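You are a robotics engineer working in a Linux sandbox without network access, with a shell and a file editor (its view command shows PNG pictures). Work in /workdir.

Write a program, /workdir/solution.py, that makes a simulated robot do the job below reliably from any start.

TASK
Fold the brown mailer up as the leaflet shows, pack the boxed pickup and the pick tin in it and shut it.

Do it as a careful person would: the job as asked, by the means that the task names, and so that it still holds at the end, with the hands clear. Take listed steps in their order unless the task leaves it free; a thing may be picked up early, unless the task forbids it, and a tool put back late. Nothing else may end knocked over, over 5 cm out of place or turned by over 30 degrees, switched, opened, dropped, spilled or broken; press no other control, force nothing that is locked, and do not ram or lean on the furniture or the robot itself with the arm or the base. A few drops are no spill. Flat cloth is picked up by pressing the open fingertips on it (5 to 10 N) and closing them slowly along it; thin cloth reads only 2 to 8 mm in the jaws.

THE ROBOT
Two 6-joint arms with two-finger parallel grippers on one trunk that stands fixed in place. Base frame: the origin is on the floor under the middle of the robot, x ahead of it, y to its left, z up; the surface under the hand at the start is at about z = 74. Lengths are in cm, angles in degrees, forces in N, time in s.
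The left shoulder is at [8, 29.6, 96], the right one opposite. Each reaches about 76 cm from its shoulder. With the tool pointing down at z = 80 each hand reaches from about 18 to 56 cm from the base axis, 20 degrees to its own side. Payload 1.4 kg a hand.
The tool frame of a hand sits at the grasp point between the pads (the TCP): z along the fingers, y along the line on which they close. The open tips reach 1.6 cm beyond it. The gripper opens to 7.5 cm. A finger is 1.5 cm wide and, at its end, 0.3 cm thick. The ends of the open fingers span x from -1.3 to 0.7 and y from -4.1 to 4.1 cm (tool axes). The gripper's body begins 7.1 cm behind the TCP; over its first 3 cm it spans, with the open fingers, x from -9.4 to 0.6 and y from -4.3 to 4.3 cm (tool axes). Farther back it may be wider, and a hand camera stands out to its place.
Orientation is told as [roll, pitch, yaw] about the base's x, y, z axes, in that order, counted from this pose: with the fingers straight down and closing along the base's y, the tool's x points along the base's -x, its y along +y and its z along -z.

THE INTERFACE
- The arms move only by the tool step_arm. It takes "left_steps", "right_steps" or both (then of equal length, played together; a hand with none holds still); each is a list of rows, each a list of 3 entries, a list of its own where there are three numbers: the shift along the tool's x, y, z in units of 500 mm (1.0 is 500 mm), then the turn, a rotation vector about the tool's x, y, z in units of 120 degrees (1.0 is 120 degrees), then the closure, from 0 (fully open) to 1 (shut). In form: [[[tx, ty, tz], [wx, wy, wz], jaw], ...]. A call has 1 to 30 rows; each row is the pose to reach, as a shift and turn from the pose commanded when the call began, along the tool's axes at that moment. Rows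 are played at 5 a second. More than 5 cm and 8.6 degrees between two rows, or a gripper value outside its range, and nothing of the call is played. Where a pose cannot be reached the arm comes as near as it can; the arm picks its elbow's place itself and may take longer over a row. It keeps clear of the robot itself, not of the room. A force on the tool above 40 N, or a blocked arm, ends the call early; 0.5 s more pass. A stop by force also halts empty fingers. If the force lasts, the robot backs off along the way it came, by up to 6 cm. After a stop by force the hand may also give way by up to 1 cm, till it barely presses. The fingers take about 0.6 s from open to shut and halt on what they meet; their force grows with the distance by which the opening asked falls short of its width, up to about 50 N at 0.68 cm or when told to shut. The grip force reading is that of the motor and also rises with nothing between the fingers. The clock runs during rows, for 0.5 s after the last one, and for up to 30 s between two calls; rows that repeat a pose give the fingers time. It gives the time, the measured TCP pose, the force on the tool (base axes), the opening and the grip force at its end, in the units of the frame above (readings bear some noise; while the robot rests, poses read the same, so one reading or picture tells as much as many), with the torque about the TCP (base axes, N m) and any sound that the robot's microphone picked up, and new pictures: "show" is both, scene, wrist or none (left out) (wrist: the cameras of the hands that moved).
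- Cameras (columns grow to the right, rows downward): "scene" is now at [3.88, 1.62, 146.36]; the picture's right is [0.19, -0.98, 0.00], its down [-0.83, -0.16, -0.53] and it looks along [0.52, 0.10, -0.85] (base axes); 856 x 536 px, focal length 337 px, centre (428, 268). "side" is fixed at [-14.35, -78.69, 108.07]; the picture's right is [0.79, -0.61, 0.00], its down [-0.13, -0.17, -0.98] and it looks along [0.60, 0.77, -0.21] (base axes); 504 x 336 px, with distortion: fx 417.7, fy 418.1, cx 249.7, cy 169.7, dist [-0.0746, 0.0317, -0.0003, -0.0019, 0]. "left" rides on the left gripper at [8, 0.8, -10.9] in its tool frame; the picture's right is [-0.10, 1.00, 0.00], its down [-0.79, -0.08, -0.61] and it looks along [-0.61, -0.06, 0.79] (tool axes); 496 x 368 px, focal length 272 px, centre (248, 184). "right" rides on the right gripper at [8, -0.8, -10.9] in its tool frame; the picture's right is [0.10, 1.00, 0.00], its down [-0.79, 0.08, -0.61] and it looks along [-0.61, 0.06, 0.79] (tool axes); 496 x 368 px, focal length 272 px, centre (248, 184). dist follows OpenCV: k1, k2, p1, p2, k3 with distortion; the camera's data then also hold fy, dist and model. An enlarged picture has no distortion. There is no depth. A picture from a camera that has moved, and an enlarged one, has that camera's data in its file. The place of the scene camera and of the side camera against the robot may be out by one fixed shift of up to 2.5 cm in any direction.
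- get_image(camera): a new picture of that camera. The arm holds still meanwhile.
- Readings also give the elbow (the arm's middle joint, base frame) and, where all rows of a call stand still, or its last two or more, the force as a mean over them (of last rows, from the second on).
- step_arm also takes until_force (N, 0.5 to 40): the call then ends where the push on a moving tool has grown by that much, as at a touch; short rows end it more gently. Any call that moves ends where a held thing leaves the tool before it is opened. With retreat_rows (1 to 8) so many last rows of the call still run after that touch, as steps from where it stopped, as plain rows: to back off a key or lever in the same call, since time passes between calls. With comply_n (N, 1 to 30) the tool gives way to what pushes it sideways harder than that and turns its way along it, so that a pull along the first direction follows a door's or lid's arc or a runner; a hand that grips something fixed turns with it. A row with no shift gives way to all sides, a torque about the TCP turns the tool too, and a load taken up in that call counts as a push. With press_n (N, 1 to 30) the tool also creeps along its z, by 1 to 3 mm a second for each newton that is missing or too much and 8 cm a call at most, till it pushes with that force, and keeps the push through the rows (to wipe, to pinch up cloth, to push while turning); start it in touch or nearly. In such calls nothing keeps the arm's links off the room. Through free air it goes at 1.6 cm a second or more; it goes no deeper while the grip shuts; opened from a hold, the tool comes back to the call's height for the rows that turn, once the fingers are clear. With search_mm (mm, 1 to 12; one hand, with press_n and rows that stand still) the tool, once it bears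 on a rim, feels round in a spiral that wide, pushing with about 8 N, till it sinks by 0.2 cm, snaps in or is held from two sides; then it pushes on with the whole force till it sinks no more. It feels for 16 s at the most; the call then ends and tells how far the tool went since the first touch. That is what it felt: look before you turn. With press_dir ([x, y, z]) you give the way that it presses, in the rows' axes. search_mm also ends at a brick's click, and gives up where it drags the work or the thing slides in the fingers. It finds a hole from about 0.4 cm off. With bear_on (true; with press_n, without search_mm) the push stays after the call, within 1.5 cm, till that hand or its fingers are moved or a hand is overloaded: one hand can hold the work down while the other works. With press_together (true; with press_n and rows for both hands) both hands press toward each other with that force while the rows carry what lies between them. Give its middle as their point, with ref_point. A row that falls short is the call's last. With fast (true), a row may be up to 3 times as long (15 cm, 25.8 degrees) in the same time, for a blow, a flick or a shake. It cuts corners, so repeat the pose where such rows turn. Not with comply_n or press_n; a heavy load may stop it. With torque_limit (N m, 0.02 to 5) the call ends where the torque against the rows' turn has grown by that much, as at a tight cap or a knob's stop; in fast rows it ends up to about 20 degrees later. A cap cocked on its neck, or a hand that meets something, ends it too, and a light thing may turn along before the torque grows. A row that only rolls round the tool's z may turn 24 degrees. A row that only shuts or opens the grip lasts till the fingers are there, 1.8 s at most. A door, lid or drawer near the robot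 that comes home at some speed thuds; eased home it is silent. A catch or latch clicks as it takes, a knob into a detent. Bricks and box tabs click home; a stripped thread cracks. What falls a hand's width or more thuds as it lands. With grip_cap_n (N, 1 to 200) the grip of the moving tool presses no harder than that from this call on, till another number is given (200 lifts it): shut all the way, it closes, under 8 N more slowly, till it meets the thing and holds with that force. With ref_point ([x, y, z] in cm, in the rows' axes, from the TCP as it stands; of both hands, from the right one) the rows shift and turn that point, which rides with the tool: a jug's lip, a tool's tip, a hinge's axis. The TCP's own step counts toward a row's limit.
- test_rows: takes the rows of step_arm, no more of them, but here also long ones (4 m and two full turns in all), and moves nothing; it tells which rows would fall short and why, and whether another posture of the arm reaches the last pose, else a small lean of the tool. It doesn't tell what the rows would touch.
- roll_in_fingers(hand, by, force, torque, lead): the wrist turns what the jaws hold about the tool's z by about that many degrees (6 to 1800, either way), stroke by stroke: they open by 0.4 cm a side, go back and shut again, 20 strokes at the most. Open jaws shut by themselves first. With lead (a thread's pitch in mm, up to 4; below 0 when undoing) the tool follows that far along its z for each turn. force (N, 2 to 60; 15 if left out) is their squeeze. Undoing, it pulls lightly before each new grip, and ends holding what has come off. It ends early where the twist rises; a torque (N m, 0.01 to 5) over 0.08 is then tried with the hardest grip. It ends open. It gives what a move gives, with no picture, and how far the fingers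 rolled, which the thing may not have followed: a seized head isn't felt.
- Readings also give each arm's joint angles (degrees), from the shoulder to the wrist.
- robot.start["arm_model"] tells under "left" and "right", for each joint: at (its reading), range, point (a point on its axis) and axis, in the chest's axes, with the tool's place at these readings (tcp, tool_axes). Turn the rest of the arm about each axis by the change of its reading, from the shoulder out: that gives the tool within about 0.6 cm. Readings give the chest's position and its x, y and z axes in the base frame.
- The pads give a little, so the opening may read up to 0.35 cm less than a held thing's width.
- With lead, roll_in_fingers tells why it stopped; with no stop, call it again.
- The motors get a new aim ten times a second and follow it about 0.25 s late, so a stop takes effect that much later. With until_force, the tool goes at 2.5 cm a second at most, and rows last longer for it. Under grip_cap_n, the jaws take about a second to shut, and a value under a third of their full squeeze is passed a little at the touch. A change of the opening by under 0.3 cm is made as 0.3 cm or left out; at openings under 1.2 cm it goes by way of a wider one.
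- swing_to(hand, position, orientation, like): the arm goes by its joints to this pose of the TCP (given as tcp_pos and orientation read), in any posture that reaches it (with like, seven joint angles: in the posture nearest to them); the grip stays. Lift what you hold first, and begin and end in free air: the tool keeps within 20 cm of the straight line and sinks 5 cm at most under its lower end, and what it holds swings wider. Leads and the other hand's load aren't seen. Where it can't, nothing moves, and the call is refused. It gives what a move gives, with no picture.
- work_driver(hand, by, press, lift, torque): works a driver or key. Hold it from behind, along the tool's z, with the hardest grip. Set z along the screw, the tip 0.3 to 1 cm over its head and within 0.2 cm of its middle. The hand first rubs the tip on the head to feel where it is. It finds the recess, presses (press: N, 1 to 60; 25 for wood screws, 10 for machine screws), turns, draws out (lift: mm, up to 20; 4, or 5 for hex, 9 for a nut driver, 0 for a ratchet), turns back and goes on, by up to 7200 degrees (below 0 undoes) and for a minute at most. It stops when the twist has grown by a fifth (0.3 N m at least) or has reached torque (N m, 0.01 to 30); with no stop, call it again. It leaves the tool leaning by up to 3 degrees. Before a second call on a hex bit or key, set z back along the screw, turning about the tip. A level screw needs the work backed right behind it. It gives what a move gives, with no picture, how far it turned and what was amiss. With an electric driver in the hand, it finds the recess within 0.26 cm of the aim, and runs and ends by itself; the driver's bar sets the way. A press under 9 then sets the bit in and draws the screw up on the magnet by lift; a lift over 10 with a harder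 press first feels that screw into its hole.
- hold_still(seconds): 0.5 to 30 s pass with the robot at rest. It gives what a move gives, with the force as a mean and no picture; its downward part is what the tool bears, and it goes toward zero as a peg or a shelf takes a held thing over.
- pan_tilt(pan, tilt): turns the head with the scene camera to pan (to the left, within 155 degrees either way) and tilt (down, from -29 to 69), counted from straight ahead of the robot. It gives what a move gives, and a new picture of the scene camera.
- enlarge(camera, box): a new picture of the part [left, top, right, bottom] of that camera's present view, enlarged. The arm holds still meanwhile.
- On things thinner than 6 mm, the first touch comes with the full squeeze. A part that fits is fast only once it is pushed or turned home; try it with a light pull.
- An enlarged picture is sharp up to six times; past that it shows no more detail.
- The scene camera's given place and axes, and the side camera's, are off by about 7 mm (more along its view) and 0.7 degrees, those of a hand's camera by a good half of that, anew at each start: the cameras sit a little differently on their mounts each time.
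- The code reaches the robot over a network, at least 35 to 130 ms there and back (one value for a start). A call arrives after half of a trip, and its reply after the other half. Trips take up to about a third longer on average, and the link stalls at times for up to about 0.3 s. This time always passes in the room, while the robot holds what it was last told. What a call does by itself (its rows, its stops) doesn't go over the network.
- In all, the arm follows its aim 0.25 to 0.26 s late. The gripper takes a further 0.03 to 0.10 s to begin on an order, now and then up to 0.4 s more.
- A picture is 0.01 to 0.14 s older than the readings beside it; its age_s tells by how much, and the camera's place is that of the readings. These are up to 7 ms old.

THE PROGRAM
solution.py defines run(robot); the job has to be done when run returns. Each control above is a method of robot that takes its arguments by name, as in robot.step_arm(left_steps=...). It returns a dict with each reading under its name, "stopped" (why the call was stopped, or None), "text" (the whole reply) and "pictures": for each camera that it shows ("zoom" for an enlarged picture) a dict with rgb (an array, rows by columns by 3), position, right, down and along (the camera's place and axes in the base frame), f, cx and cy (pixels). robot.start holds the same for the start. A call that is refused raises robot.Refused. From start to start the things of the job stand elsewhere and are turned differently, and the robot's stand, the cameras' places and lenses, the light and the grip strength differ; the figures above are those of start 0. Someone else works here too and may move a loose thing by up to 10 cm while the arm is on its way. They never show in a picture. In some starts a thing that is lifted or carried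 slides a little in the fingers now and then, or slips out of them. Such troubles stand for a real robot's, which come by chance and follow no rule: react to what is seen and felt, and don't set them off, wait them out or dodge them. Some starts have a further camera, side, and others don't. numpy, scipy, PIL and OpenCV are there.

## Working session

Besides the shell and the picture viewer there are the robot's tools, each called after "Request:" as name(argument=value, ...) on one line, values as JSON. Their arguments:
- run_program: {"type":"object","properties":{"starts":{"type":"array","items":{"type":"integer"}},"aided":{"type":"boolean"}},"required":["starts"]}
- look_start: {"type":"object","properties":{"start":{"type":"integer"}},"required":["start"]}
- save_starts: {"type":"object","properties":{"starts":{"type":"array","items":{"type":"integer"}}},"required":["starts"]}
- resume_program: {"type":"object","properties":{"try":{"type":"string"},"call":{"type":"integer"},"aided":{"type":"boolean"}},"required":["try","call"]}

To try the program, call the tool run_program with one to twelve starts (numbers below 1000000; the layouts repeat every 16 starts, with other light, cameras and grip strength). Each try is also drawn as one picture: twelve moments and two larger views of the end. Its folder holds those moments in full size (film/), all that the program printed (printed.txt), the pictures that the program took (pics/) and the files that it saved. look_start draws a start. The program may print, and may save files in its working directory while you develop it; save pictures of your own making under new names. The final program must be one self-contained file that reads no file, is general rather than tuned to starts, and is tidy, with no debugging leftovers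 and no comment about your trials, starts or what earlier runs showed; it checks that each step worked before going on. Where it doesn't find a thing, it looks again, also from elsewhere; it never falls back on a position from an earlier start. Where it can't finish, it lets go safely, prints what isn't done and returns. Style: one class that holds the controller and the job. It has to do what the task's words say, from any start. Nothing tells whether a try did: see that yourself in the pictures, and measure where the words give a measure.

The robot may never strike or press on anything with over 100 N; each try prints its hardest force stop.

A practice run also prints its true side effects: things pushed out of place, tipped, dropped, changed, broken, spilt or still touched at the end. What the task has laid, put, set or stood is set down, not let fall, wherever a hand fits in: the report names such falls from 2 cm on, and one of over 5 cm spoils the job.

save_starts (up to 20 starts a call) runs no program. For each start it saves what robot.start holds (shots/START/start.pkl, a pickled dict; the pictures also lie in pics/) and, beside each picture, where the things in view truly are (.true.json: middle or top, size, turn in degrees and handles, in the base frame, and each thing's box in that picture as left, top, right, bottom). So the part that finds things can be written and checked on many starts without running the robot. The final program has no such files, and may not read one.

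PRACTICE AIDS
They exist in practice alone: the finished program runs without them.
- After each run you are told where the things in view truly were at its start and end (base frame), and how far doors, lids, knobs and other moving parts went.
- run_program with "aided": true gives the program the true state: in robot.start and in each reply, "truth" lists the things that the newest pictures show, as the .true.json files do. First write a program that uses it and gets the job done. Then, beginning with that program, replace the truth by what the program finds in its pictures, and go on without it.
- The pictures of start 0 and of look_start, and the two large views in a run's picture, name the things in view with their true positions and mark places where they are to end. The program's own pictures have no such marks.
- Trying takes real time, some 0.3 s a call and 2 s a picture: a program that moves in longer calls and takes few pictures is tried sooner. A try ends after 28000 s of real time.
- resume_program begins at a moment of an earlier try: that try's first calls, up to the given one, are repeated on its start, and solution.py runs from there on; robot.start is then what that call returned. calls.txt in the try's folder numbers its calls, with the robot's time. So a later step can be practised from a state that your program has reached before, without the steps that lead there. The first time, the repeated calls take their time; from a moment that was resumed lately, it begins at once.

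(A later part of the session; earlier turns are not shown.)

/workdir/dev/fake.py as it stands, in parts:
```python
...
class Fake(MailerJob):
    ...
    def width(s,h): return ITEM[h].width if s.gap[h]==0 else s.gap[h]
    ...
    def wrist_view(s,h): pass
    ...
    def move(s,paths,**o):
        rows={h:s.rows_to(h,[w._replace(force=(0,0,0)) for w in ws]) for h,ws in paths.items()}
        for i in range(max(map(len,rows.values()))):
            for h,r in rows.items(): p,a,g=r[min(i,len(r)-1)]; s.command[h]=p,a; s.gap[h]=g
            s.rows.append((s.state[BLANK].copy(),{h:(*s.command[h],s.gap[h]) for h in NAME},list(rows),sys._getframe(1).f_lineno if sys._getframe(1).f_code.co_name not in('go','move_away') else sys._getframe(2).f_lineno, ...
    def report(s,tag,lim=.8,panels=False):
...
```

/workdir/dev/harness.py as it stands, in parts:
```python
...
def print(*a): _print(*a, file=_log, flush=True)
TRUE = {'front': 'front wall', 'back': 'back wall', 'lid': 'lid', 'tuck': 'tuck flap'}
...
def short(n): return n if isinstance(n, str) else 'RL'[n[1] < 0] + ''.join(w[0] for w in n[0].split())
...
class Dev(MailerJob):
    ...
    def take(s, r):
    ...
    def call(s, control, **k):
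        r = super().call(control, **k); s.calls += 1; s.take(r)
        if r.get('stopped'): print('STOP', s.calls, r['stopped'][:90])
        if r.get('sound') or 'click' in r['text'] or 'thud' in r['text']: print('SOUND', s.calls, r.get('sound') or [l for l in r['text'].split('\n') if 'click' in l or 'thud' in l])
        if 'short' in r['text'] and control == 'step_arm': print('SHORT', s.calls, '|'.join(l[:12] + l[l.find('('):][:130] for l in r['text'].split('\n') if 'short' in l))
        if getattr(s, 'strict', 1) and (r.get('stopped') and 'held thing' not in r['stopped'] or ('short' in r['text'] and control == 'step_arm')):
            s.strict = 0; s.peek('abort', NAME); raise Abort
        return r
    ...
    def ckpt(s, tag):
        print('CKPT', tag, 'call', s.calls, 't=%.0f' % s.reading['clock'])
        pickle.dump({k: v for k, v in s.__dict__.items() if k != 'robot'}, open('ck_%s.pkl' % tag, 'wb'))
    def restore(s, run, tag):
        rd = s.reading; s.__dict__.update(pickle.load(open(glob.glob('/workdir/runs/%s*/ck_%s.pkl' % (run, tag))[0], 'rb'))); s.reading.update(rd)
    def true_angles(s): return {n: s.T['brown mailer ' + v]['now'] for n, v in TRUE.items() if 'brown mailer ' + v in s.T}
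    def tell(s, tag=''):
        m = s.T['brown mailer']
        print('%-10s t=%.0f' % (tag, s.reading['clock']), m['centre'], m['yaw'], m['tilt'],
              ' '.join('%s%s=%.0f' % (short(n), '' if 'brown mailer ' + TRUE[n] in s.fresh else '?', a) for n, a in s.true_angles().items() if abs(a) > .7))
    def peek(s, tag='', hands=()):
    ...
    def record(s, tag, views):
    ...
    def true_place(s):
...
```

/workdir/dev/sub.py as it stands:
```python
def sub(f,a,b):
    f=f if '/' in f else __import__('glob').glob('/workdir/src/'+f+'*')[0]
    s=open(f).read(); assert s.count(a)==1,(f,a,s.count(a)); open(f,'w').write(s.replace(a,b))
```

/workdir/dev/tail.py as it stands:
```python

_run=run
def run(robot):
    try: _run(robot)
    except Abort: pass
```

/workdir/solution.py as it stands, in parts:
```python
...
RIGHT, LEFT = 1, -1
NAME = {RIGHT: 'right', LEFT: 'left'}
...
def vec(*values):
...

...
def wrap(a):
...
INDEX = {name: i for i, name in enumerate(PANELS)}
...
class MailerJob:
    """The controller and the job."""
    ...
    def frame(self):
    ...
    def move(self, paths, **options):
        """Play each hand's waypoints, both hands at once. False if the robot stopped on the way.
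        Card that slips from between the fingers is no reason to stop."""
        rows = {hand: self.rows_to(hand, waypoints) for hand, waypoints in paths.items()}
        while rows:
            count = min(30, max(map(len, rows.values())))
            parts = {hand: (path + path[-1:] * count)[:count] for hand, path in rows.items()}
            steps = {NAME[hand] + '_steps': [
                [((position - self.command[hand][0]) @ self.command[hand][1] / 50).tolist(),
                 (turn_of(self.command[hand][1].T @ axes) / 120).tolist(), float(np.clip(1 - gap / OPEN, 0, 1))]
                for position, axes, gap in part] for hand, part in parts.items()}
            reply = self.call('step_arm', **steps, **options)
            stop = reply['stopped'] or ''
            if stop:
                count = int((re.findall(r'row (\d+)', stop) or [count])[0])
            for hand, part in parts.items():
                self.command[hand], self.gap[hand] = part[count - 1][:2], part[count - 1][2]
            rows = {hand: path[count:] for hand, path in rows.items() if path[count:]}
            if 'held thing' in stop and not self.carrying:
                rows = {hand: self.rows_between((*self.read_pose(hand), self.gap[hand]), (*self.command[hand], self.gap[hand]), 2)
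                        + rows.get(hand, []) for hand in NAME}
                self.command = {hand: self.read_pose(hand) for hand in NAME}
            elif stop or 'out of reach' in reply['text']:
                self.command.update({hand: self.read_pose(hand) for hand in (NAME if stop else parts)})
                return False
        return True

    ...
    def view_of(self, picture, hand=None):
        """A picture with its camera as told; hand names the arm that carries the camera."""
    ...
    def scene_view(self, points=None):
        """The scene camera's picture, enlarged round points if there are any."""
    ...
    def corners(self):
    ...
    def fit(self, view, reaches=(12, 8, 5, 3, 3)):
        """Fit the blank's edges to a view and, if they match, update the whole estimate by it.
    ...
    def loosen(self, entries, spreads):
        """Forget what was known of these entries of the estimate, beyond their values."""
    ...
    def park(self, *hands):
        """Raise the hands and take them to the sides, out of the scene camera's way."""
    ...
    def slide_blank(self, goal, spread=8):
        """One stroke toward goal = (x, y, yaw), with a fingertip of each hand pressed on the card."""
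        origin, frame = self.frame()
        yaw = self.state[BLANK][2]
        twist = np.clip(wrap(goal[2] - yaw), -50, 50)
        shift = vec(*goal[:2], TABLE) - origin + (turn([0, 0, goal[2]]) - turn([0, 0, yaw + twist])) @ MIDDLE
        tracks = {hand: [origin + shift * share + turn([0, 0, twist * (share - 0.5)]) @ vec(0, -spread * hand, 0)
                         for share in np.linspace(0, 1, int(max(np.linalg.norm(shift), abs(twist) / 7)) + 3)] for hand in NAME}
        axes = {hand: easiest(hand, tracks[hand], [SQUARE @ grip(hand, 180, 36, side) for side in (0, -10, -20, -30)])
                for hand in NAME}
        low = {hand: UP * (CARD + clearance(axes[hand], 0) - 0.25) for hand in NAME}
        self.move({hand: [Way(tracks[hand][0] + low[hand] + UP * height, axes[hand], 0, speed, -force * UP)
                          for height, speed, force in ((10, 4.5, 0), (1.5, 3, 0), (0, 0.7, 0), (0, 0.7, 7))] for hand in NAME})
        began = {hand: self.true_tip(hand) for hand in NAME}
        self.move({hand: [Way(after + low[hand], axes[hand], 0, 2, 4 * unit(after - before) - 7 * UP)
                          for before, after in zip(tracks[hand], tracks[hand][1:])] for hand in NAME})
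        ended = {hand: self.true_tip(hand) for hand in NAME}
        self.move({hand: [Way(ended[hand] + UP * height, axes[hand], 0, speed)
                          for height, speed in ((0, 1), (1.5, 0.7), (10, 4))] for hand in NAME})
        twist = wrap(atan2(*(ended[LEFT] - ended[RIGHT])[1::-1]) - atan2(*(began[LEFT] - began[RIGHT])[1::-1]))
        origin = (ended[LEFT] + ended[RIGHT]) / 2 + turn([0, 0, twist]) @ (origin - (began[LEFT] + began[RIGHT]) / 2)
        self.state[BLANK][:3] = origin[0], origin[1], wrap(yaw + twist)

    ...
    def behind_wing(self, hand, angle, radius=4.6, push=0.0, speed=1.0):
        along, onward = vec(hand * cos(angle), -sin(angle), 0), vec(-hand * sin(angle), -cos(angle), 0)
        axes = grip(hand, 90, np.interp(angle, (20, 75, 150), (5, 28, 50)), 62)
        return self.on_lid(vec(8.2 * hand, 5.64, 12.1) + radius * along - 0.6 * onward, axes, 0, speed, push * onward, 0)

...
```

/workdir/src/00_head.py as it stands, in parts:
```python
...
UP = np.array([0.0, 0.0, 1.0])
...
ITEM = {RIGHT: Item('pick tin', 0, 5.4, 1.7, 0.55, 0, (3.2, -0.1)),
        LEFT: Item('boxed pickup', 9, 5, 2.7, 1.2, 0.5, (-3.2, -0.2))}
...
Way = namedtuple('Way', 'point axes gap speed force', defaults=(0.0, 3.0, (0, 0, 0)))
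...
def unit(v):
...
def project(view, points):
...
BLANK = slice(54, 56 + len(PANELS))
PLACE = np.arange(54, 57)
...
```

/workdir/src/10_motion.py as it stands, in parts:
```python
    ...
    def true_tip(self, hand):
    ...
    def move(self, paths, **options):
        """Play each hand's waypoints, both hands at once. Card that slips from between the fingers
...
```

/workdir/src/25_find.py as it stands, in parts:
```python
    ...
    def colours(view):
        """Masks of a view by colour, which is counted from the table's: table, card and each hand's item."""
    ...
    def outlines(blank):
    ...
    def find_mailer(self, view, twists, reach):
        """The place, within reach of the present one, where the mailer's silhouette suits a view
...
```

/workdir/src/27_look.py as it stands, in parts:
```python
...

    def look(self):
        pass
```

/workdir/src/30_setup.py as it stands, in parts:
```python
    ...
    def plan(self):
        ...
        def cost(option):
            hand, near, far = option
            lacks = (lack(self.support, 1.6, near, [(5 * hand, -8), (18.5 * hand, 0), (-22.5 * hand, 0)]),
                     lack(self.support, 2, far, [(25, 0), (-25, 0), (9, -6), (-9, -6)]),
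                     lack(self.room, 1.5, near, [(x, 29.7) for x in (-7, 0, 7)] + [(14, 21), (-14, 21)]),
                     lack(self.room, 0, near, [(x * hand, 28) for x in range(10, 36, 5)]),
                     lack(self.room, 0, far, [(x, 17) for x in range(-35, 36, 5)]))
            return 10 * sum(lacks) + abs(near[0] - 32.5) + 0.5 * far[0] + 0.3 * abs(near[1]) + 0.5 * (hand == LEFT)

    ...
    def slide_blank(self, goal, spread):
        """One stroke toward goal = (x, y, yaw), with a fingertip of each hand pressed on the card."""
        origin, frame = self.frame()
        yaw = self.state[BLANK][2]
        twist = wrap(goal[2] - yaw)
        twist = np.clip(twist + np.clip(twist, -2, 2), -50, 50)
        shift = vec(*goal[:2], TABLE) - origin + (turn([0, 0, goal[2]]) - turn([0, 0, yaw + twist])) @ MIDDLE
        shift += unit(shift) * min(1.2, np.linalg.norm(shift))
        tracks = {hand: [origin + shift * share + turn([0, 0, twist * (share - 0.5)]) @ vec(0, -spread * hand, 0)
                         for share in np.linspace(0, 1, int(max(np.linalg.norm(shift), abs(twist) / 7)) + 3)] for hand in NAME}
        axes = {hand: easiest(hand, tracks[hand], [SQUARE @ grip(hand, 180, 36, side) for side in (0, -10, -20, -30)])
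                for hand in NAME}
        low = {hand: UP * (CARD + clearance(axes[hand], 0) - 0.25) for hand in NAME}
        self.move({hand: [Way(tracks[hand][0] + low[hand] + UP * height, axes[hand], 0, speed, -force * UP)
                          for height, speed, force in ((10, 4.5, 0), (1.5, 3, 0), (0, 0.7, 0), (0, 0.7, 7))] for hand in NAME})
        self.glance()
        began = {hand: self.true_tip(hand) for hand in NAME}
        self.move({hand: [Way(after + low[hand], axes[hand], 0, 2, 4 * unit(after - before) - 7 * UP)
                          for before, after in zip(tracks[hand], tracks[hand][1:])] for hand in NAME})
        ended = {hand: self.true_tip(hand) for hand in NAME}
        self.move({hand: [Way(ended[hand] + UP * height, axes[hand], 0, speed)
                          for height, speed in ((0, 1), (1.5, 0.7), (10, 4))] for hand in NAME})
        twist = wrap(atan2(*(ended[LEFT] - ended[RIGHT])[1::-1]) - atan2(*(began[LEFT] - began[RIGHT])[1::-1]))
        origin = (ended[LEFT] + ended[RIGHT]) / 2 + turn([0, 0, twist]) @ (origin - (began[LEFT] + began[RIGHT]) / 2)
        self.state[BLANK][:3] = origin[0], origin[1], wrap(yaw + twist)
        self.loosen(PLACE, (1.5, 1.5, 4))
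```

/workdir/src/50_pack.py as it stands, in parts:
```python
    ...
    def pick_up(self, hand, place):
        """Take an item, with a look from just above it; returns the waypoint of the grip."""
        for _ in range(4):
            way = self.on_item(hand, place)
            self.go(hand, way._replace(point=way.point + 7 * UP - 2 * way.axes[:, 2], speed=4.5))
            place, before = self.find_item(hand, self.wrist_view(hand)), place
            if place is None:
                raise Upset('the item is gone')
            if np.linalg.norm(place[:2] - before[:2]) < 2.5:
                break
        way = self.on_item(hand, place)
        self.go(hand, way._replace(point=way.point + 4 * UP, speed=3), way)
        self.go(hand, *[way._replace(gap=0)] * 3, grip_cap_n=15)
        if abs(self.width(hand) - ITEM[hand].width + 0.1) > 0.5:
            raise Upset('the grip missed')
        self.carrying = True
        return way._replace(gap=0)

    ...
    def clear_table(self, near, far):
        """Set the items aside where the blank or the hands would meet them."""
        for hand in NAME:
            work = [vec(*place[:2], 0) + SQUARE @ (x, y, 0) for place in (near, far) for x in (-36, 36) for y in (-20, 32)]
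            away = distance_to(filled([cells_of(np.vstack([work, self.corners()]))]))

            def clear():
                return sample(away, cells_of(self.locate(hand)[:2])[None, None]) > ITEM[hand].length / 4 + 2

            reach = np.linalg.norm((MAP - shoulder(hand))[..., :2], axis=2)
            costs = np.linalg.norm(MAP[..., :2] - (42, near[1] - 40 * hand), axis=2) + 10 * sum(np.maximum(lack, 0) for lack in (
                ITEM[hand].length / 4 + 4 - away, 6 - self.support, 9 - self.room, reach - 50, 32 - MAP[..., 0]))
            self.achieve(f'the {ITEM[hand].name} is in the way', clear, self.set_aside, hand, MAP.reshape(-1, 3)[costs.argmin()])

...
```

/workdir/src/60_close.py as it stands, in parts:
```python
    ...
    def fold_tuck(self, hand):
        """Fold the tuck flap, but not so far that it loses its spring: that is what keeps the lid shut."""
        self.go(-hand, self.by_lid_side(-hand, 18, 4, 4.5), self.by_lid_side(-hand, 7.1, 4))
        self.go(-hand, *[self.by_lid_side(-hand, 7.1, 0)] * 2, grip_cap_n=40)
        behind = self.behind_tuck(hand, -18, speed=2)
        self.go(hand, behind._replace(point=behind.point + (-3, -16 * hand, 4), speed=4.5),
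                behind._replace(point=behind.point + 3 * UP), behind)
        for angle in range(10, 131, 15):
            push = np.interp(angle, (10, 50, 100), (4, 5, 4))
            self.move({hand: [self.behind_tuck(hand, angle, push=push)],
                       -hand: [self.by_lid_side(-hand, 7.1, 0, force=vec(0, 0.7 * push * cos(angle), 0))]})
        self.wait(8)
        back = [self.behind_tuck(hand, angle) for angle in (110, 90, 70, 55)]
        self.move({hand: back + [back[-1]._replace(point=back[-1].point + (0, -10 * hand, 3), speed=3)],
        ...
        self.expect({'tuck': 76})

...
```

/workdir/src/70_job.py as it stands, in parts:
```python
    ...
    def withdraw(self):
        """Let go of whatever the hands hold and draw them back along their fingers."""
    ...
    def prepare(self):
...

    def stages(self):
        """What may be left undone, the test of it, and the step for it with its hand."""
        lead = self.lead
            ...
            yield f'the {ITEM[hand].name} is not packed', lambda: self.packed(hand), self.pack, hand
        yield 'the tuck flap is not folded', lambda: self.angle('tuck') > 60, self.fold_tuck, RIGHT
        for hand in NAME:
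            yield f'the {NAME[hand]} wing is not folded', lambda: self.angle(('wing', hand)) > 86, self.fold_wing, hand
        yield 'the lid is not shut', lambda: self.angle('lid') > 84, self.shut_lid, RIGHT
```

```bash
cd /workdir; ls src; sed -i 's/            for c,w in check(b\[:3\],{n:b\[2+INDEX\[n\]\] for n in list(PANELS)\[1:\]},H,(),lim):/            for c,w in check(b[:3],{n:b[2+INDEX[n]] for n in list(PANELS)[1:] if panels},H,(),lim):/' dev/fake.py; (OMP_NUM_THREADS=1 python3 dev/fake.py "[(37.5,38,0,1),(29.5,38,6,-1)]" > /tmp/f1 & OMP_NUM_THREADS=1 python3 dev/fake.py "[(32.5,40,-8,-1),(29.5,38,-6,1)]" > /tmp/f2; wait); cat /tmp/f1 /tmp/f2 | grep -v '[0-9\]] $' | cut -c1-330
```

```text
00_head.py
10_motion.py
20_fit.py
25_find.py
27_look.py
30_setup.py
40_fold.py
50_pack.py
60_close.py
70_job.py
37.5 38 0 1
  stand 
  raise_back1 raise_back R:table/body=-0.3
  slide_blank[ 38.   0. -90.] 
  raise_front1 raise_front hands:finger/body=-0.1
  fold_ears1 fold_ears hands:finger/finger=0.0
  fold_ears-1 fold_ears hands:finger/finger=0.0
  fold_side1 
  fold_side-1 
  pack1 
  pack-1 
  fold_tuck1 
  fold_wing1 
  fold_wing-1 
  shut_lid1 
29.5 38 6 -1
  stand 
  raise_back-1 raise_back L:table/body=-0.3; raise_back L:deck/camera=-0.1
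  slide_blank[ 38.   6. -90.] 
  raise_front-1 raise_front hands:body/finger=-0.1
  fold_ears-1 fold_ears hands:finger/finger=0.0
  fold_ears1 fold_ears hands:finger/finger=0.0
  fold_side-1 
  fold_side1 
  pack1 
  pack-1 
  fold_tuck1 fold_tuck L:ik[ 13  43 120 206  62 119]=-0.1; park L:ik[ 13  40 115 206  62 119]=-0.1
  fold_wing1 
  fold_wing-1 
  shut_lid1 
32.5 40 -8 -1
  stand 
  raise_back-1 raise_back L:table/body=-0.3
  slide_blank[ 40.  -8. -90.] 
  raise_front-1 raise_front hands:body/finger=-0.1
  fold_ears-1 fold_ears hands:finger/finger=0.0
  fold_ears1 fold_ears hands:finger/finger=0.0
  fold_side-1 
  fold_side1 
  pack1 
  pack-1 
  fold_tuck1 fold_tuck R:ik[ -5  26  83 183 -52 -98]=0.3
  fold_wing1 fold_wing R:ik[-14  57  94 200 -47 -43]=-0.8
  fold_wing-1 
  shut_lid1 
29.5 38 -6 1
  stand 
  raise_back1 raise_back R:table/body=-0.3; raise_back R:deck/camera=-0.1
  slide_blank[ 38.  -6. -90.] 
  raise_front1 raise_front hands:finger/body=-0.1
  fold_ears1 fold_ears hands:finger/finger=0.0
  fold_ears-1 fold_ears hands:finger/finger=0.0
  fold_side1 
  fold_side-1 
  pack1 
  pack-1 
  fold_tuck1 
  fold_wing1 
  fold_wing-1 
  shut_lid1 
```

```bash
cd /workdir; python3 - <<'E'
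exec(open('dev/sub.py').read())
sub('60','np.interp(angle, (20, 75, 150), (5, 28, 50)), 62','np.interp(angle, (20, 75, 150), (11, 28, 50)), 62')
sub('60','behind.point + (-3, -16 * hand, 4)','behind.point + (-3, -11 * hand, 3)')
sub('70',"self.fold_tuck, RIGHT","self.fold_tuck, self.nearer_hand()")
sub('70',"self.shut_lid, RIGHT","self.shut_lid, self.nearer_hand()")
sub('70','''    def stages(self):''','''    def nearer_hand(self):
        return LEFT if self.frame()[0][1] > 2 else RIGHT

    def stages(self):''')
sub('30',"[(x, 17) for x in range(-35, 36, 5)]","[(x, min(abs(x) + 2, 20)) for x in range(-35, 36, 5)]")
sub('50',"for x in (-36, 36)","for x in (-33, 33)")
sub('50',"> ITEM[hand].length / 4 + 2","> ITEM[hand].length / 2 + 3")
sub('50',"ITEM[hand].length / 4 + 4 - away","ITEM[hand].length / 2 + 5 - away")
sub('27','''    def look(self):
        pass
''','''    def find_angles(self, views):
        pass

    def look(self):
        """Park the hands and measure the mailer's place and all its creases."""
        self.park()
        view = self.mailer_view()
        self.state[PLACE], _ = self.find_mailer(view, range(-30, 31, 3), 14)
        self.loosen(PLACE, (0.7, 0.7, 2))
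        views = [view, *(self.wrist_view(hand) for hand in NAME)]
        self.find_angles(views)
        self.shares = [self.fit(view) for view in views]
''')
E
cat > src/90_run.py <<'E'


def run(robot):
    job = MailerJob(robot)
    try:
        job.prepare()
        for stage in job.stages():
            job.achieve(*stage)
    except (Unfinished, Upset) as trouble:
        job.withdraw()
        print('Not done:', trouble)
E
cat > dev/job.py <<'E'

class Job(Dev):
    strict=0; inject=True; stage=''; last={}; bias=0; give_up=2
    def call(s, control, **k):
        r=MailerJob.call(s,control,**k); s.calls+=1; s.take(r)
        if r.get('stopped'): print('  STOP',s.calls,s.where(),r['stopped'][:70])
        h=re.findall('heard:(.*)',r['text'])
        if h: print('  heard',s.calls,s.where(),h[0][:40])
        if 'out of reach' in r['text'] and control=='step_arm': print('  SHORT',s.calls,s.where(),'|'.join(l[:12]+l[l.find('('):][:100] for l in r['text'].split('\n') if 'short' in l))
        return r
    def where(s):
        import traceback
        f=[x for x in traceback.extract_stack() if x.name not in('where','call','move','go','wait','rows_to','<dictcomp>','move_away')][-1]; return '%s:%d'%(f.name,f.lineno)
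    def err(s):
        if 'brown mailer' not in s.T: return ''
        e=s.state[54:57]-s.true_place(); e[2]=wrap(e[2]); return 'err %.1f %.1f %.1f'%tuple(e)
    def survey(s):
        super().survey(); s.record('survey',[s.view_of(s.scene)])
    def calibrate(s):
        super().calibrate(); s.scene_view(s.corners()); s.bias=0; e=s.state[54:57]-s.true_place(); e[2]=wrap(e[2]); s.bias=e; print('cal',s.calls,'bias',e.round(1))
    def plan(s):
        r=super().plan(); print('plan',r[0],r[1][:2],r[2][:2]); return r
    def find_item(s,h,v,*a):
        r=super().find_item(h,v,*a); t=s.T.get(ITEM[h].name)
        if v['hand'] or r is None:
            s.record('item%d'%h,[v]); b=s.bias+np.zeros(3)
            print('  item',h,None if r is None or t is None else vec(*r[:2]-t['centre'][:2]-b[:2],(r[2]-t['yaw']+90)%180-90 if h<0 else 0).round(1),'%.2f'%np.abs(getattr(s,'dbg',9)).mean())
        return r
    def set_down(s,h,w):
        wd=s.width(h); super().set_down(h,w); print('  set',h,'w',wd,w.point[:2].round(1))
    def glance(s):
        try: super().glance()
        except Upset: print('  MOVED',s.calls,s.where(),s.err()); raise
        e=s.state[54:57]-s.true_place()
        if s.T['brown mailer']['tilt']<2 and (np.abs(e[:2]).max()>.45 or abs(wrap(e[2]))>1.5): print('  glance',s.calls,s.err())
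    def mailer_view(s):
        s.lastview=super().mailer_view(); return s.lastview
    def raised(s,h,p,a):
        s.fresh=set(); views=[s.wrist_view(h),s.mailer_view()]; s.record('raised %s'%short(p),views); t=s.true_angles()[p]; print('  pried',short(p),t); return t
    def find_angles(s,views):
        s.record('look '+s.stage,views); A=s.true_angles()
        for n,a in A.items(): s.state[56+INDEX[n]]=a
        s.loosen(np.arange(57,len(s.state)),np.full(len(s.state)-57,.5))
        s.state[PLACE],_=s.find_mailer(views[0],range(-30,31,3),14)
    def look(s):
        s.fresh=set(); super().look(); A=s.true_angles(); m=s.T['brown mailer']
        print('%s %d t%.0f'%(s.stage,s.calls,s.reading['clock']),'(%.1f %.1f %.0f)'%(*m['centre'][:2],m['yaw']),s.err(),'fit',*['%.1f'%x for x in s.shares],'|',
              ' '.join('%s%s=%.0f'%(short(n),'' if 'brown mailer '+TRUE[n] in s.fresh else '?',a) for n,a in A.items() if abs(a-s.last.get(n,0))>2.5)); s.last={n:a if abs(a-s.last.get(n,0))>2.5 else s.last.get(n,0) for n,a in A.items()}
    def achieve(s,trouble,done,step,*a,tries=4):
        s.stage=step.__name__+('RL'[a[0]<0] if isinstance(a[0],int) else '')
        super().achieve(trouble,done,step,*a,tries=tries if tries>4 else min(tries,s.give_up))
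    def ckpt(s,tag):
        pickle.dump({k:v for k,v in s.__dict__.items() if k not in('robot','lastview')},open('ck_%s.pkl'%tag,'wb')); print('CALL',s.calls,file=open('ck_%s.txt'%tag,'w'))
def work(d,first=0,last=99):
    try:
        if not first: d.prepare()
        for i,stage in enumerate(d.stages(),1):
            if first<=i<=last: d.ckpt(str(i)); d.achieve(*stage)
        print('END',d.calls,[d.T[i.name]['centre'] for i in ITEM.values()])
    except (Unfinished,Upset) as t:
        print('NOT DONE',t); d.withdraw()
E
cat > dev/full.py <<'E'
def run(robot): work(Job(robot))
E
cat > dev/mk <<'E'
#!/bin/bash
cd /workdir; cat src/[0-8]*.py dev/harness.py dev/job.py dev/$1.py dev/tail.py > solution.py; python3 -m py_compile solution.py
E
dev/mk full
```

```text
(no output)
```

Request:
run_program(starts=[13,5], aided=true)

```text
start 13: the program ran to its end; ended at 188 s after 147 calls; force stops 0; side effects: none; picture: runs/065_start13/film.png
truly, at the start (base frame, cm): brown mailer middle [35.2, -3.3, 74.1], turned -79.0 degrees; boxed pickup middle [46.8, 24.4, 75.3], turned -12.0 degrees; brown mailer inside top [35.6, -3.2, 74.3], turned -79.0 degrees; pick tin middle [36.5, -35.6, 74.8], turned 139.0 degrees; brown mailer left outer wall middle [32.9, 9.3, 74.1], turned to -0.0 degrees (shut 90.0, open 0.0); brown mailer left wall top middle [32.2, 13.0, 74.1], turned to 0.0 degrees (shut 90.0, open 0.0); brown mailer left front ear middle [24.3, 6.4, 74.1], turned to -0.0 degrees (shut 90.0, open 0.0); brown mailer left inner wall middle [31.5, 16.6, 74.1], turned to 0.0 degrees (shut 90.0, open 0.0); brown mailer left back ear middle [41.9, 9.6, 74.1], turned to 0.0 degrees (shut 90.0, open 0.0); brown mailer front wall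 middle [26.3, -5.0, 74.1], turned to 0.0 degrees (shut 90.0, open 0.0); brown mailer back wall middle [44.2, -1.6, 74.1], turned to -0.0 degrees (shut 90.0, open 0.0); brown mailer right wall top middle [38.3, -19.6, 74.1], turned to 0.0 degrees (shut 90.0, open 0.0); brown mailer right inner wall middle [38.9, -23.3, 74.1], turned to 0.0 degrees (shut 90.0, open 0.0); brown mailer right front ear middle [28.5, -16.3, 74.1], turned to -0.0 degrees (shut 90.0, open 0.0); brown mailer right outer wall middle [37.6, -15.9, 74.1], turned to -0.0 degrees (shut 90.0, open 0.0); brown mailer left lid wing middle [51.0, 10.6, 74.1], turned to 0.0 degrees (shut 90.0, open 0.0)
truly, at the end (base frame, cm): brown mailer middle [32.3, -0.2, 74.2], turned -85.0 degrees; boxed pickup middle [41.1, 42.5, 75.3], turned 20.0 degrees; brown mailer inside top [32.7, -0.2, 74.3], turned -85.0 degrees; pick tin middle [41.3, -40.0, 74.8], turned 129.0 degrees; brown mailer right inner wall middle [34.0, -20.4, 74.2], turned to -0.0 degrees (shut 90.0, open 0.0); brown mailer left inner wall middle [30.5, 20.0, 74.2], turned to -0.0 degrees (shut 90.0, open 0.0); brown mailer right wall top middle [33.7, -16.7, 74.2], turned to -0.0 degrees (shut 90.0, open 0.0); brown mailer left wall top middle [30.9, 16.3, 74.2], turned to -0.0 degrees (shut 90.0, open 0.0); brown mailer right outer wall middle [33.4, -13.0, 74.2], turned to 0.0 degrees (shut 90.0, open 0.0); brown mailer right front ear middle [24.4, -12.4, 74.2], turned to 0.0 degrees (shut 90.0, open 0.0); brown mailer left outer wall middle [31.2, 12.5, 74.2], turned to 0.0 degrees (shut 90.0, open 0.0); brown mailer left front ear middle [22.4, 10.5, 74.2], turned to 0.0 degrees (shut 90.0, open 0.0); brown mailer left back ear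 middle [40.2, 12.0, 74.2], turned to 0.0 degrees (shut 90.0, open 0.0); brown mailer right back ear middle [42.2, -10.9, 74.2], turned to 0.0 degrees (shut 90.0, open 0.0); brown mailer left lid wing middle [49.3, 12.1, 74.2], turned to 0.0 degrees (shut 90.0, open 0.0); brown mailer front wall middle [23.3, -1.0, 74.2], turned to 0.0 degrees (shut 90.0, open 0.0)
truly, parts that move: brown mailer left outer wall turns from 90 (shut) to 0 (open) degrees: -0 at the start, -0 to -0 on the way, 0 at the end; brown mailer left wall top turns from 90 (shut) to 0 (open) degrees: 0 at the start, 0 to 0 on the way, -0 at the end; brown mailer left front ear turns from 90 (shut) to 0 (open) degrees: -0 at the start, -0 to -0 on the way, 0 at the end; brown mailer left inner wall turns from 90 (shut) to 0 (open) degrees: 0 at the start, 0 to 0 on the way, -0 at the end; brown mailer left back ear turns from 90 (shut) to 0 (open) degrees: 0 at the start, 0 to 0 on the way, 0 at the end; brown mailer front wall turns from 90 (shut) to 0 (open) degrees: 0 at the start, 0 to 0 on the way, 0 at the end; brown mailer back wall turns from 90 (shut) to 0 (open) degrees: -0 at the start, -0 to -0 on the way, -0 at the end; brown mailer right wall top turns from 90 (shut) to 0 (open) degrees: 0 at the start, 0 to 0 on the way, -0 at the end

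start 5: the program ran to its end; ended at 87 s after 70 calls; force stops 0; side effects: none; picture: runs/065_start5/film.png
truly, at the start (base frame, cm): brown mailer middle [45.9, -4.2, 74.1], turned -112.0 degrees; boxed pickup middle [37.8, 30.5, 75.3], turned 118.0 degrees; brown mailer inside top [46.3, -4.3, 74.3], turned -112.0 degrees; pick tin middle [44.9, -31.8, 74.8], turned 54.0 degrees; brown mailer left front ear middle [41.8, 9.8, 74.1], turned to -0.0 degrees (shut 90.0, open 0.0); brown mailer front wall middle [37.5, -0.8, 74.1], turned to 0.0 degrees (shut 90.0, open 0.0); brown mailer left outer wall middle [50.6, 7.7, 74.1], turned to -0.0 degrees (shut 90.0, open 0.0); brown mailer left wall top middle [52.0, 11.2, 74.1], turned to 0.0 degrees (shut 90.0, open 0.0); brown mailer left inner wall middle [53.4, 14.7, 74.1], turned to 0.0 degrees (shut 90.0, open 0.0); brown mailer right front ear middle [33.3, -11.5, 74.1], turned to -0.0 degrees (shut 90.0, open 0.0); brown mailer right inner wall middle [38.4, -23.0, 74.1], turned to 0.0 degrees (shut 90.0, open 0.0); brown mailer left back ear middle [58.5, 3.2, 74.1], turned to 0.0 degrees (shut 90.0, open 0.0); brown mailer right wall top middle [39.7, -19.6, 74.1], turned to 0.0 degrees (shut 90.0, open 0.0); brown mailer right outer wall middle [41.1, -16.1, 74.1], turned to -0.0 degrees (shut 90.0, open 0.0); brown mailer back wall middle [54.4, -7.6, 74.1], turned to -0.0 degrees (shut 90.0, open 0.0); brown mailer right back ear middle [49.9, -18.2, 74.1], turned to 0.0 degrees (shut 90.0, open 0.0)
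truly, at the end (base frame, cm): brown mailer middle [45.9, -4.2, 74.1], turned -112.0 degrees; boxed pickup middle [37.8, 30.5, 75.3], turned 118.0 degrees; brown mailer inside top [46.3, -4.3, 74.3], turned -112.0 degrees; pick tin middle [40.3, -40.5, 74.8], turned 36.0 degrees; brown mailer right inner wall middle [38.4, -23.0, 74.1], turned to 0.0 degrees (shut 90.0, open 0.0)
truly, parts that move: brown mailer left front ear turns from 90 (shut) to 0 (open) degrees: -0 at the start, -0 to -0 on the way, -0 at the end; brown mailer front wall turns from 90 (shut) to 0 (open) degrees: 0 at the start, 0 to 0 on the way, 0 at the end; brown mailer left outer wall turns from 90 (shut) to 0 (open) degrees: -0 at the start, -0 to -0 on the way, -0 at the end; brown mailer left wall top turns from 90 (shut) to 0 (open) degrees: 0 at the start, 0 to 0 on the way, 0 at the end; brown mailer left inner wall turns from 90 (shut) to 0 (open) degrees: 0 at the start, 0 to 0 on the way, 0 at the end; brown mailer right front ear turns from 90 (shut) to 0 (open) degrees: -0 at the start, -0 to -0 on the way, -0 at the end; brown mailer right inner wall turns from 90 (shut) to 0 (open) degrees: 0 at the start, 0 to 0 on the way, 0 at the end; brown mailer left back ear turns from 90 (shut) to 0 (open) degrees: 0 at the start, 0 to 0 on the way, 0 at the end
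```

```bash
cd /workdir; dev/l 2
```

```text
== runs/065_start13
cal 25 bias [ 0.7  0.3 -0.6]
plan 1 [32.5  0. ] [38.  0.]
  item 1 [-0.   0.1  0. ] 0.01
  set 1 w 5.25 [ 42. -40.]
set_asideR 40 t43 (35.2 -3.3 -79) err -0.0 -0.0 -0.0 fit 0.9 0.6 0.7 | 
  item -1 [ 0.9 -0.5  0.1] 0.22
set_asideL 56 t66 (35.2 -3.3 -79) err -0.0 -0.0 -0.0 fit 0.9 0.6 0.7 | 
  item -1 [ 0.5 -0.6 -0.7] 0.12
  set -1 w 4.99 [42.  42.5]
set_asideL 71 t88 (35.2 -3.3 -79) err -0.0 -0.0 -0.0 fit 0.9 0.6 0.7 | 
slide_blank 81 t104 (32.5 -0.2 -84) err 0.1 -0.0 0.1 fit 0.9 0.6 0.7 | 
slide_blank 89 t114 (32.4 -0.2 -85) err 0.1 0.0 0.8 fit 0.9 0.6 0.7 | 
slide_blank 97 t124 (32.4 -0.2 -85) err 0.0 0.0 0.6 fit 0.9 0.6 0.7 | 
slide_blank 105 t134 (32.4 -0.2 -85) err 0.0 0.0 0.5 fit 0.9 0.6 0.7 | 
slide_blank 113 t144 (32.4 -0.2 -85) err -0.0 0.0 0.3 fit 0.9 0.6 0.7 | 
slide_blank 121 t154 (32.3 -0.2 -85) err 0.1 0.0 0.3 fit 0.9 0.6 0.7 | 
slide_blank 129 t164 (32.3 -0.2 -85) err 0.1 0.0 0.3 fit 0.9 0.6 0.7 | 
slide_blank 137 t174 (32.3 -0.2 -85) err 0.1 0.0 0.2 fit 0.9 0.6 0.7 | 
slide_blank 145 t184 (32.3 -0.2 -85) err 0.0 0.0 0.1 fit 0.9 0.6 0.7 | 
NOT DONE the mailer is not in reach
== runs/065_start5
cal 25 bias [1.  0.7 0.6]
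plan -1 [38.  0.] [38.  0.]
  item 1 [0.5 0.1 0. ] 0.01
  set 1 w 5.26 [ 42. -40.]
set_asideR 40 t44 (45.9 -4.2 -112) err 0.0 0.0 0.0 fit 0.9 0.8 0.6 | 
  item -1 None 3.14
set_asideL 54 t62 (45.9 -4.2 -112) err 0.0 0.0 0.0 fit 0.9 0.8 0.7 | 
  item -1 None 3.14
set_asideL 66 t78 (45.9 -4.2 -112) err 0.0 0.0 0.0 fit 0.9 0.8 0.7 | 
NOT DONE the boxed pickup is in the way
```

```bash
cd /workdir; cat > dev/rec.py <<'E'
import glob,pickle,json,time,sys
exec(''.join(open(f).read() for f in sorted(glob.glob('/workdir/src/[0-8]*.py'))))
np.set_printoptions(precision=1,suppress=True,linewidth=170)
def short(n): return n if isinstance(n, str) else 'RL'[n[1] < 0] + ''.join(w[0] for w in n[0].split())
def load(f):
    r=pickle.load(open(f,'rb')); d=MailerJob.__new__(MailerJob); d.state=r['state'].copy(); d.doubt=r['doubt'].copy(); r['file']=f
    for v in r['views']:
        v['rgb']=cv2.imdecode(v['rgb'],1); v['logs']=np.log(cv2.GaussianBlur(v['rgb'].astype(np.float32)+6,(0,0),.7))
    return d,r
def recs(pat,tag=''):
    for f in sorted(glob.glob('/workdir/runs/%s/rec_*.pkl'%pat)):
        if pickle.load(open(f,'rb'))['tag'].startswith(tag): yield load(f)
def sheet(ims,cols=4,w=400):
    ims=[cv2.resize(i,(w,int(w*i.shape[0]/i.shape[1])),interpolation=cv2.INTER_AREA) for i in ims]; h=max(i.shape[0] for i in ims)
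    ims=[np.pad(i,((0,h-i.shape[0]),(0,0),(0,0))) for i in ims]
    while len(ims)%cols: ims.append(ims[0]*0)
    cv2.imwrite('/tmp/a.png',np.vstack([np.hstack(ims[i:i+cols]) for i in range(0,len(ims),cols)])[...,::-1])
def draw(d,v,blank=None,color=(0,255,0),im=None):
    im=v['rgb'].copy() if im is None else im
    for o in d.outlines(d.state[BLANK] if blank is None else blank): cv2.polylines(im,[np.clip(project(v,o),-3e3,3e3).astype(np.int32)],True,color)
    return im
E
python3 - <<'E'
exec(open('dev/rec.py').read())
ims=[]
for d,r in recs('065*','item'):
    v=r['views'][0]; h=int(r['tag'][4:]); im=v['rgb'].copy(); m=d.colours(v)[h]; ims.append(im.copy()); im[m]=(255,0,255); ims.append(im)
for d,r in recs('065*','survey'): ims.append(r['views'][0]['rgb'])
sheet([ims[i] for i in (2,3,6,7,8,9,12,13)],4,400)
E
```

```text
(no output)
```

View /tmp/a.png

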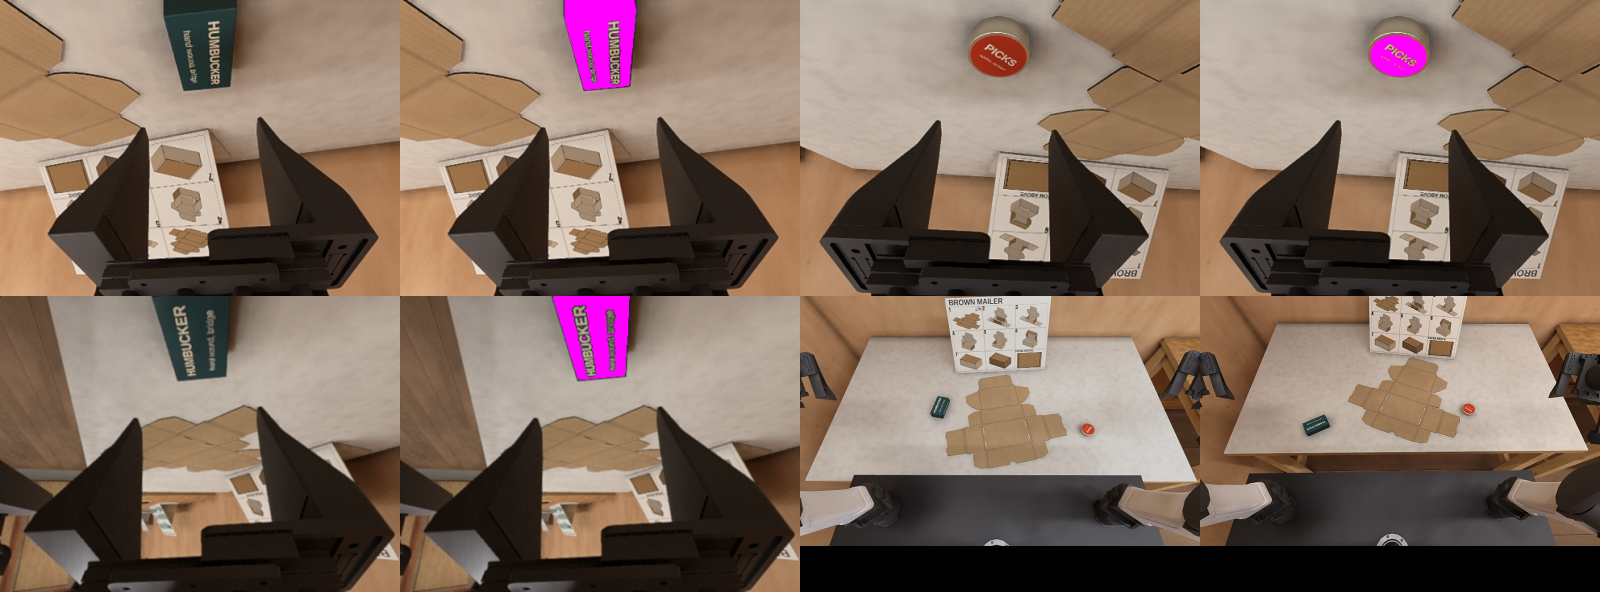

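```bash
cd /workdir; python3 - <<'E'
exec(open('dev/sub.py').read())
sub('50',"way.point + 7 * UP - 2 * way.axes[:, 2]","way.point + UP - 8 * way.axes[:, 2]")
sub('50',"way._replace(point=way.point + 4 * UP, speed=3), way)","way._replace(point=way.point + UP - 4 * way.axes[:, 2], speed=3), way)")
sub('30','''        twist = wrap(goal[2] - yaw)
        twist = np.clip(twist + np.clip(twist, -2, 2), -50, 50)
''','''        twist = np.clip(wrap(goal[2] - yaw), -50, 50)
''')
sub('30','''        shift += unit(shift) * min(1.2, np.linalg.norm(shift))
''','')
sub('30','''        self.move({hand: [Way(after + low[hand], axes[hand], 0, 2, 4 * unit(after - before) - 7 * UP)
                          for before, after in zip(tracks[hand], tracks[hand][1:])] for hand in NAME})
''','''        paths = {hand: [Way(after + low[hand], axes[hand], 0, 2, 4 * unit(after - before) - 7 * UP)
                        for before, after in zip(tracks[hand], tracks[hand][1:])] for hand in NAME}
        for _ in range(4):
            self.move(paths)
            short = {hand: (tracks[hand][-1] - tracks[hand][0] + began[hand] - self.true_tip(hand)) * (1, 1, 0) for hand in NAME}
            self.dbg2.append(np.r_[short[1][:2], short[-1][:2]].round(1))
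            if max(map(np.linalg.norm, short.values())) < 0.35:
                break
            paths = {hand: [paths[hand][-1]._replace(point=paths[hand][-1].point + np.clip(short[hand], -1.5, 1.5), speed=1)]
                     for hand in NAME}
''')
sub('/workdir/dev/job.py','''    def set_down(''','''    def slide_blank(s,*a):
        s.dbg2=[]; super().slide_blank(*a); print('  short',*s.dbg2[::3],len(s.dbg2),'reckon',s.state[54:57].round(1)-(s.bias+np.zeros(3)).round(1))
    def withdraw(s):
        import sys; print('  upset',sys.exc_info()[1],'w',s.width(1),s.width(-1)); super().withdraw()
    def set_down(''')
E
dev/mk full
```

```text
(no output)
```

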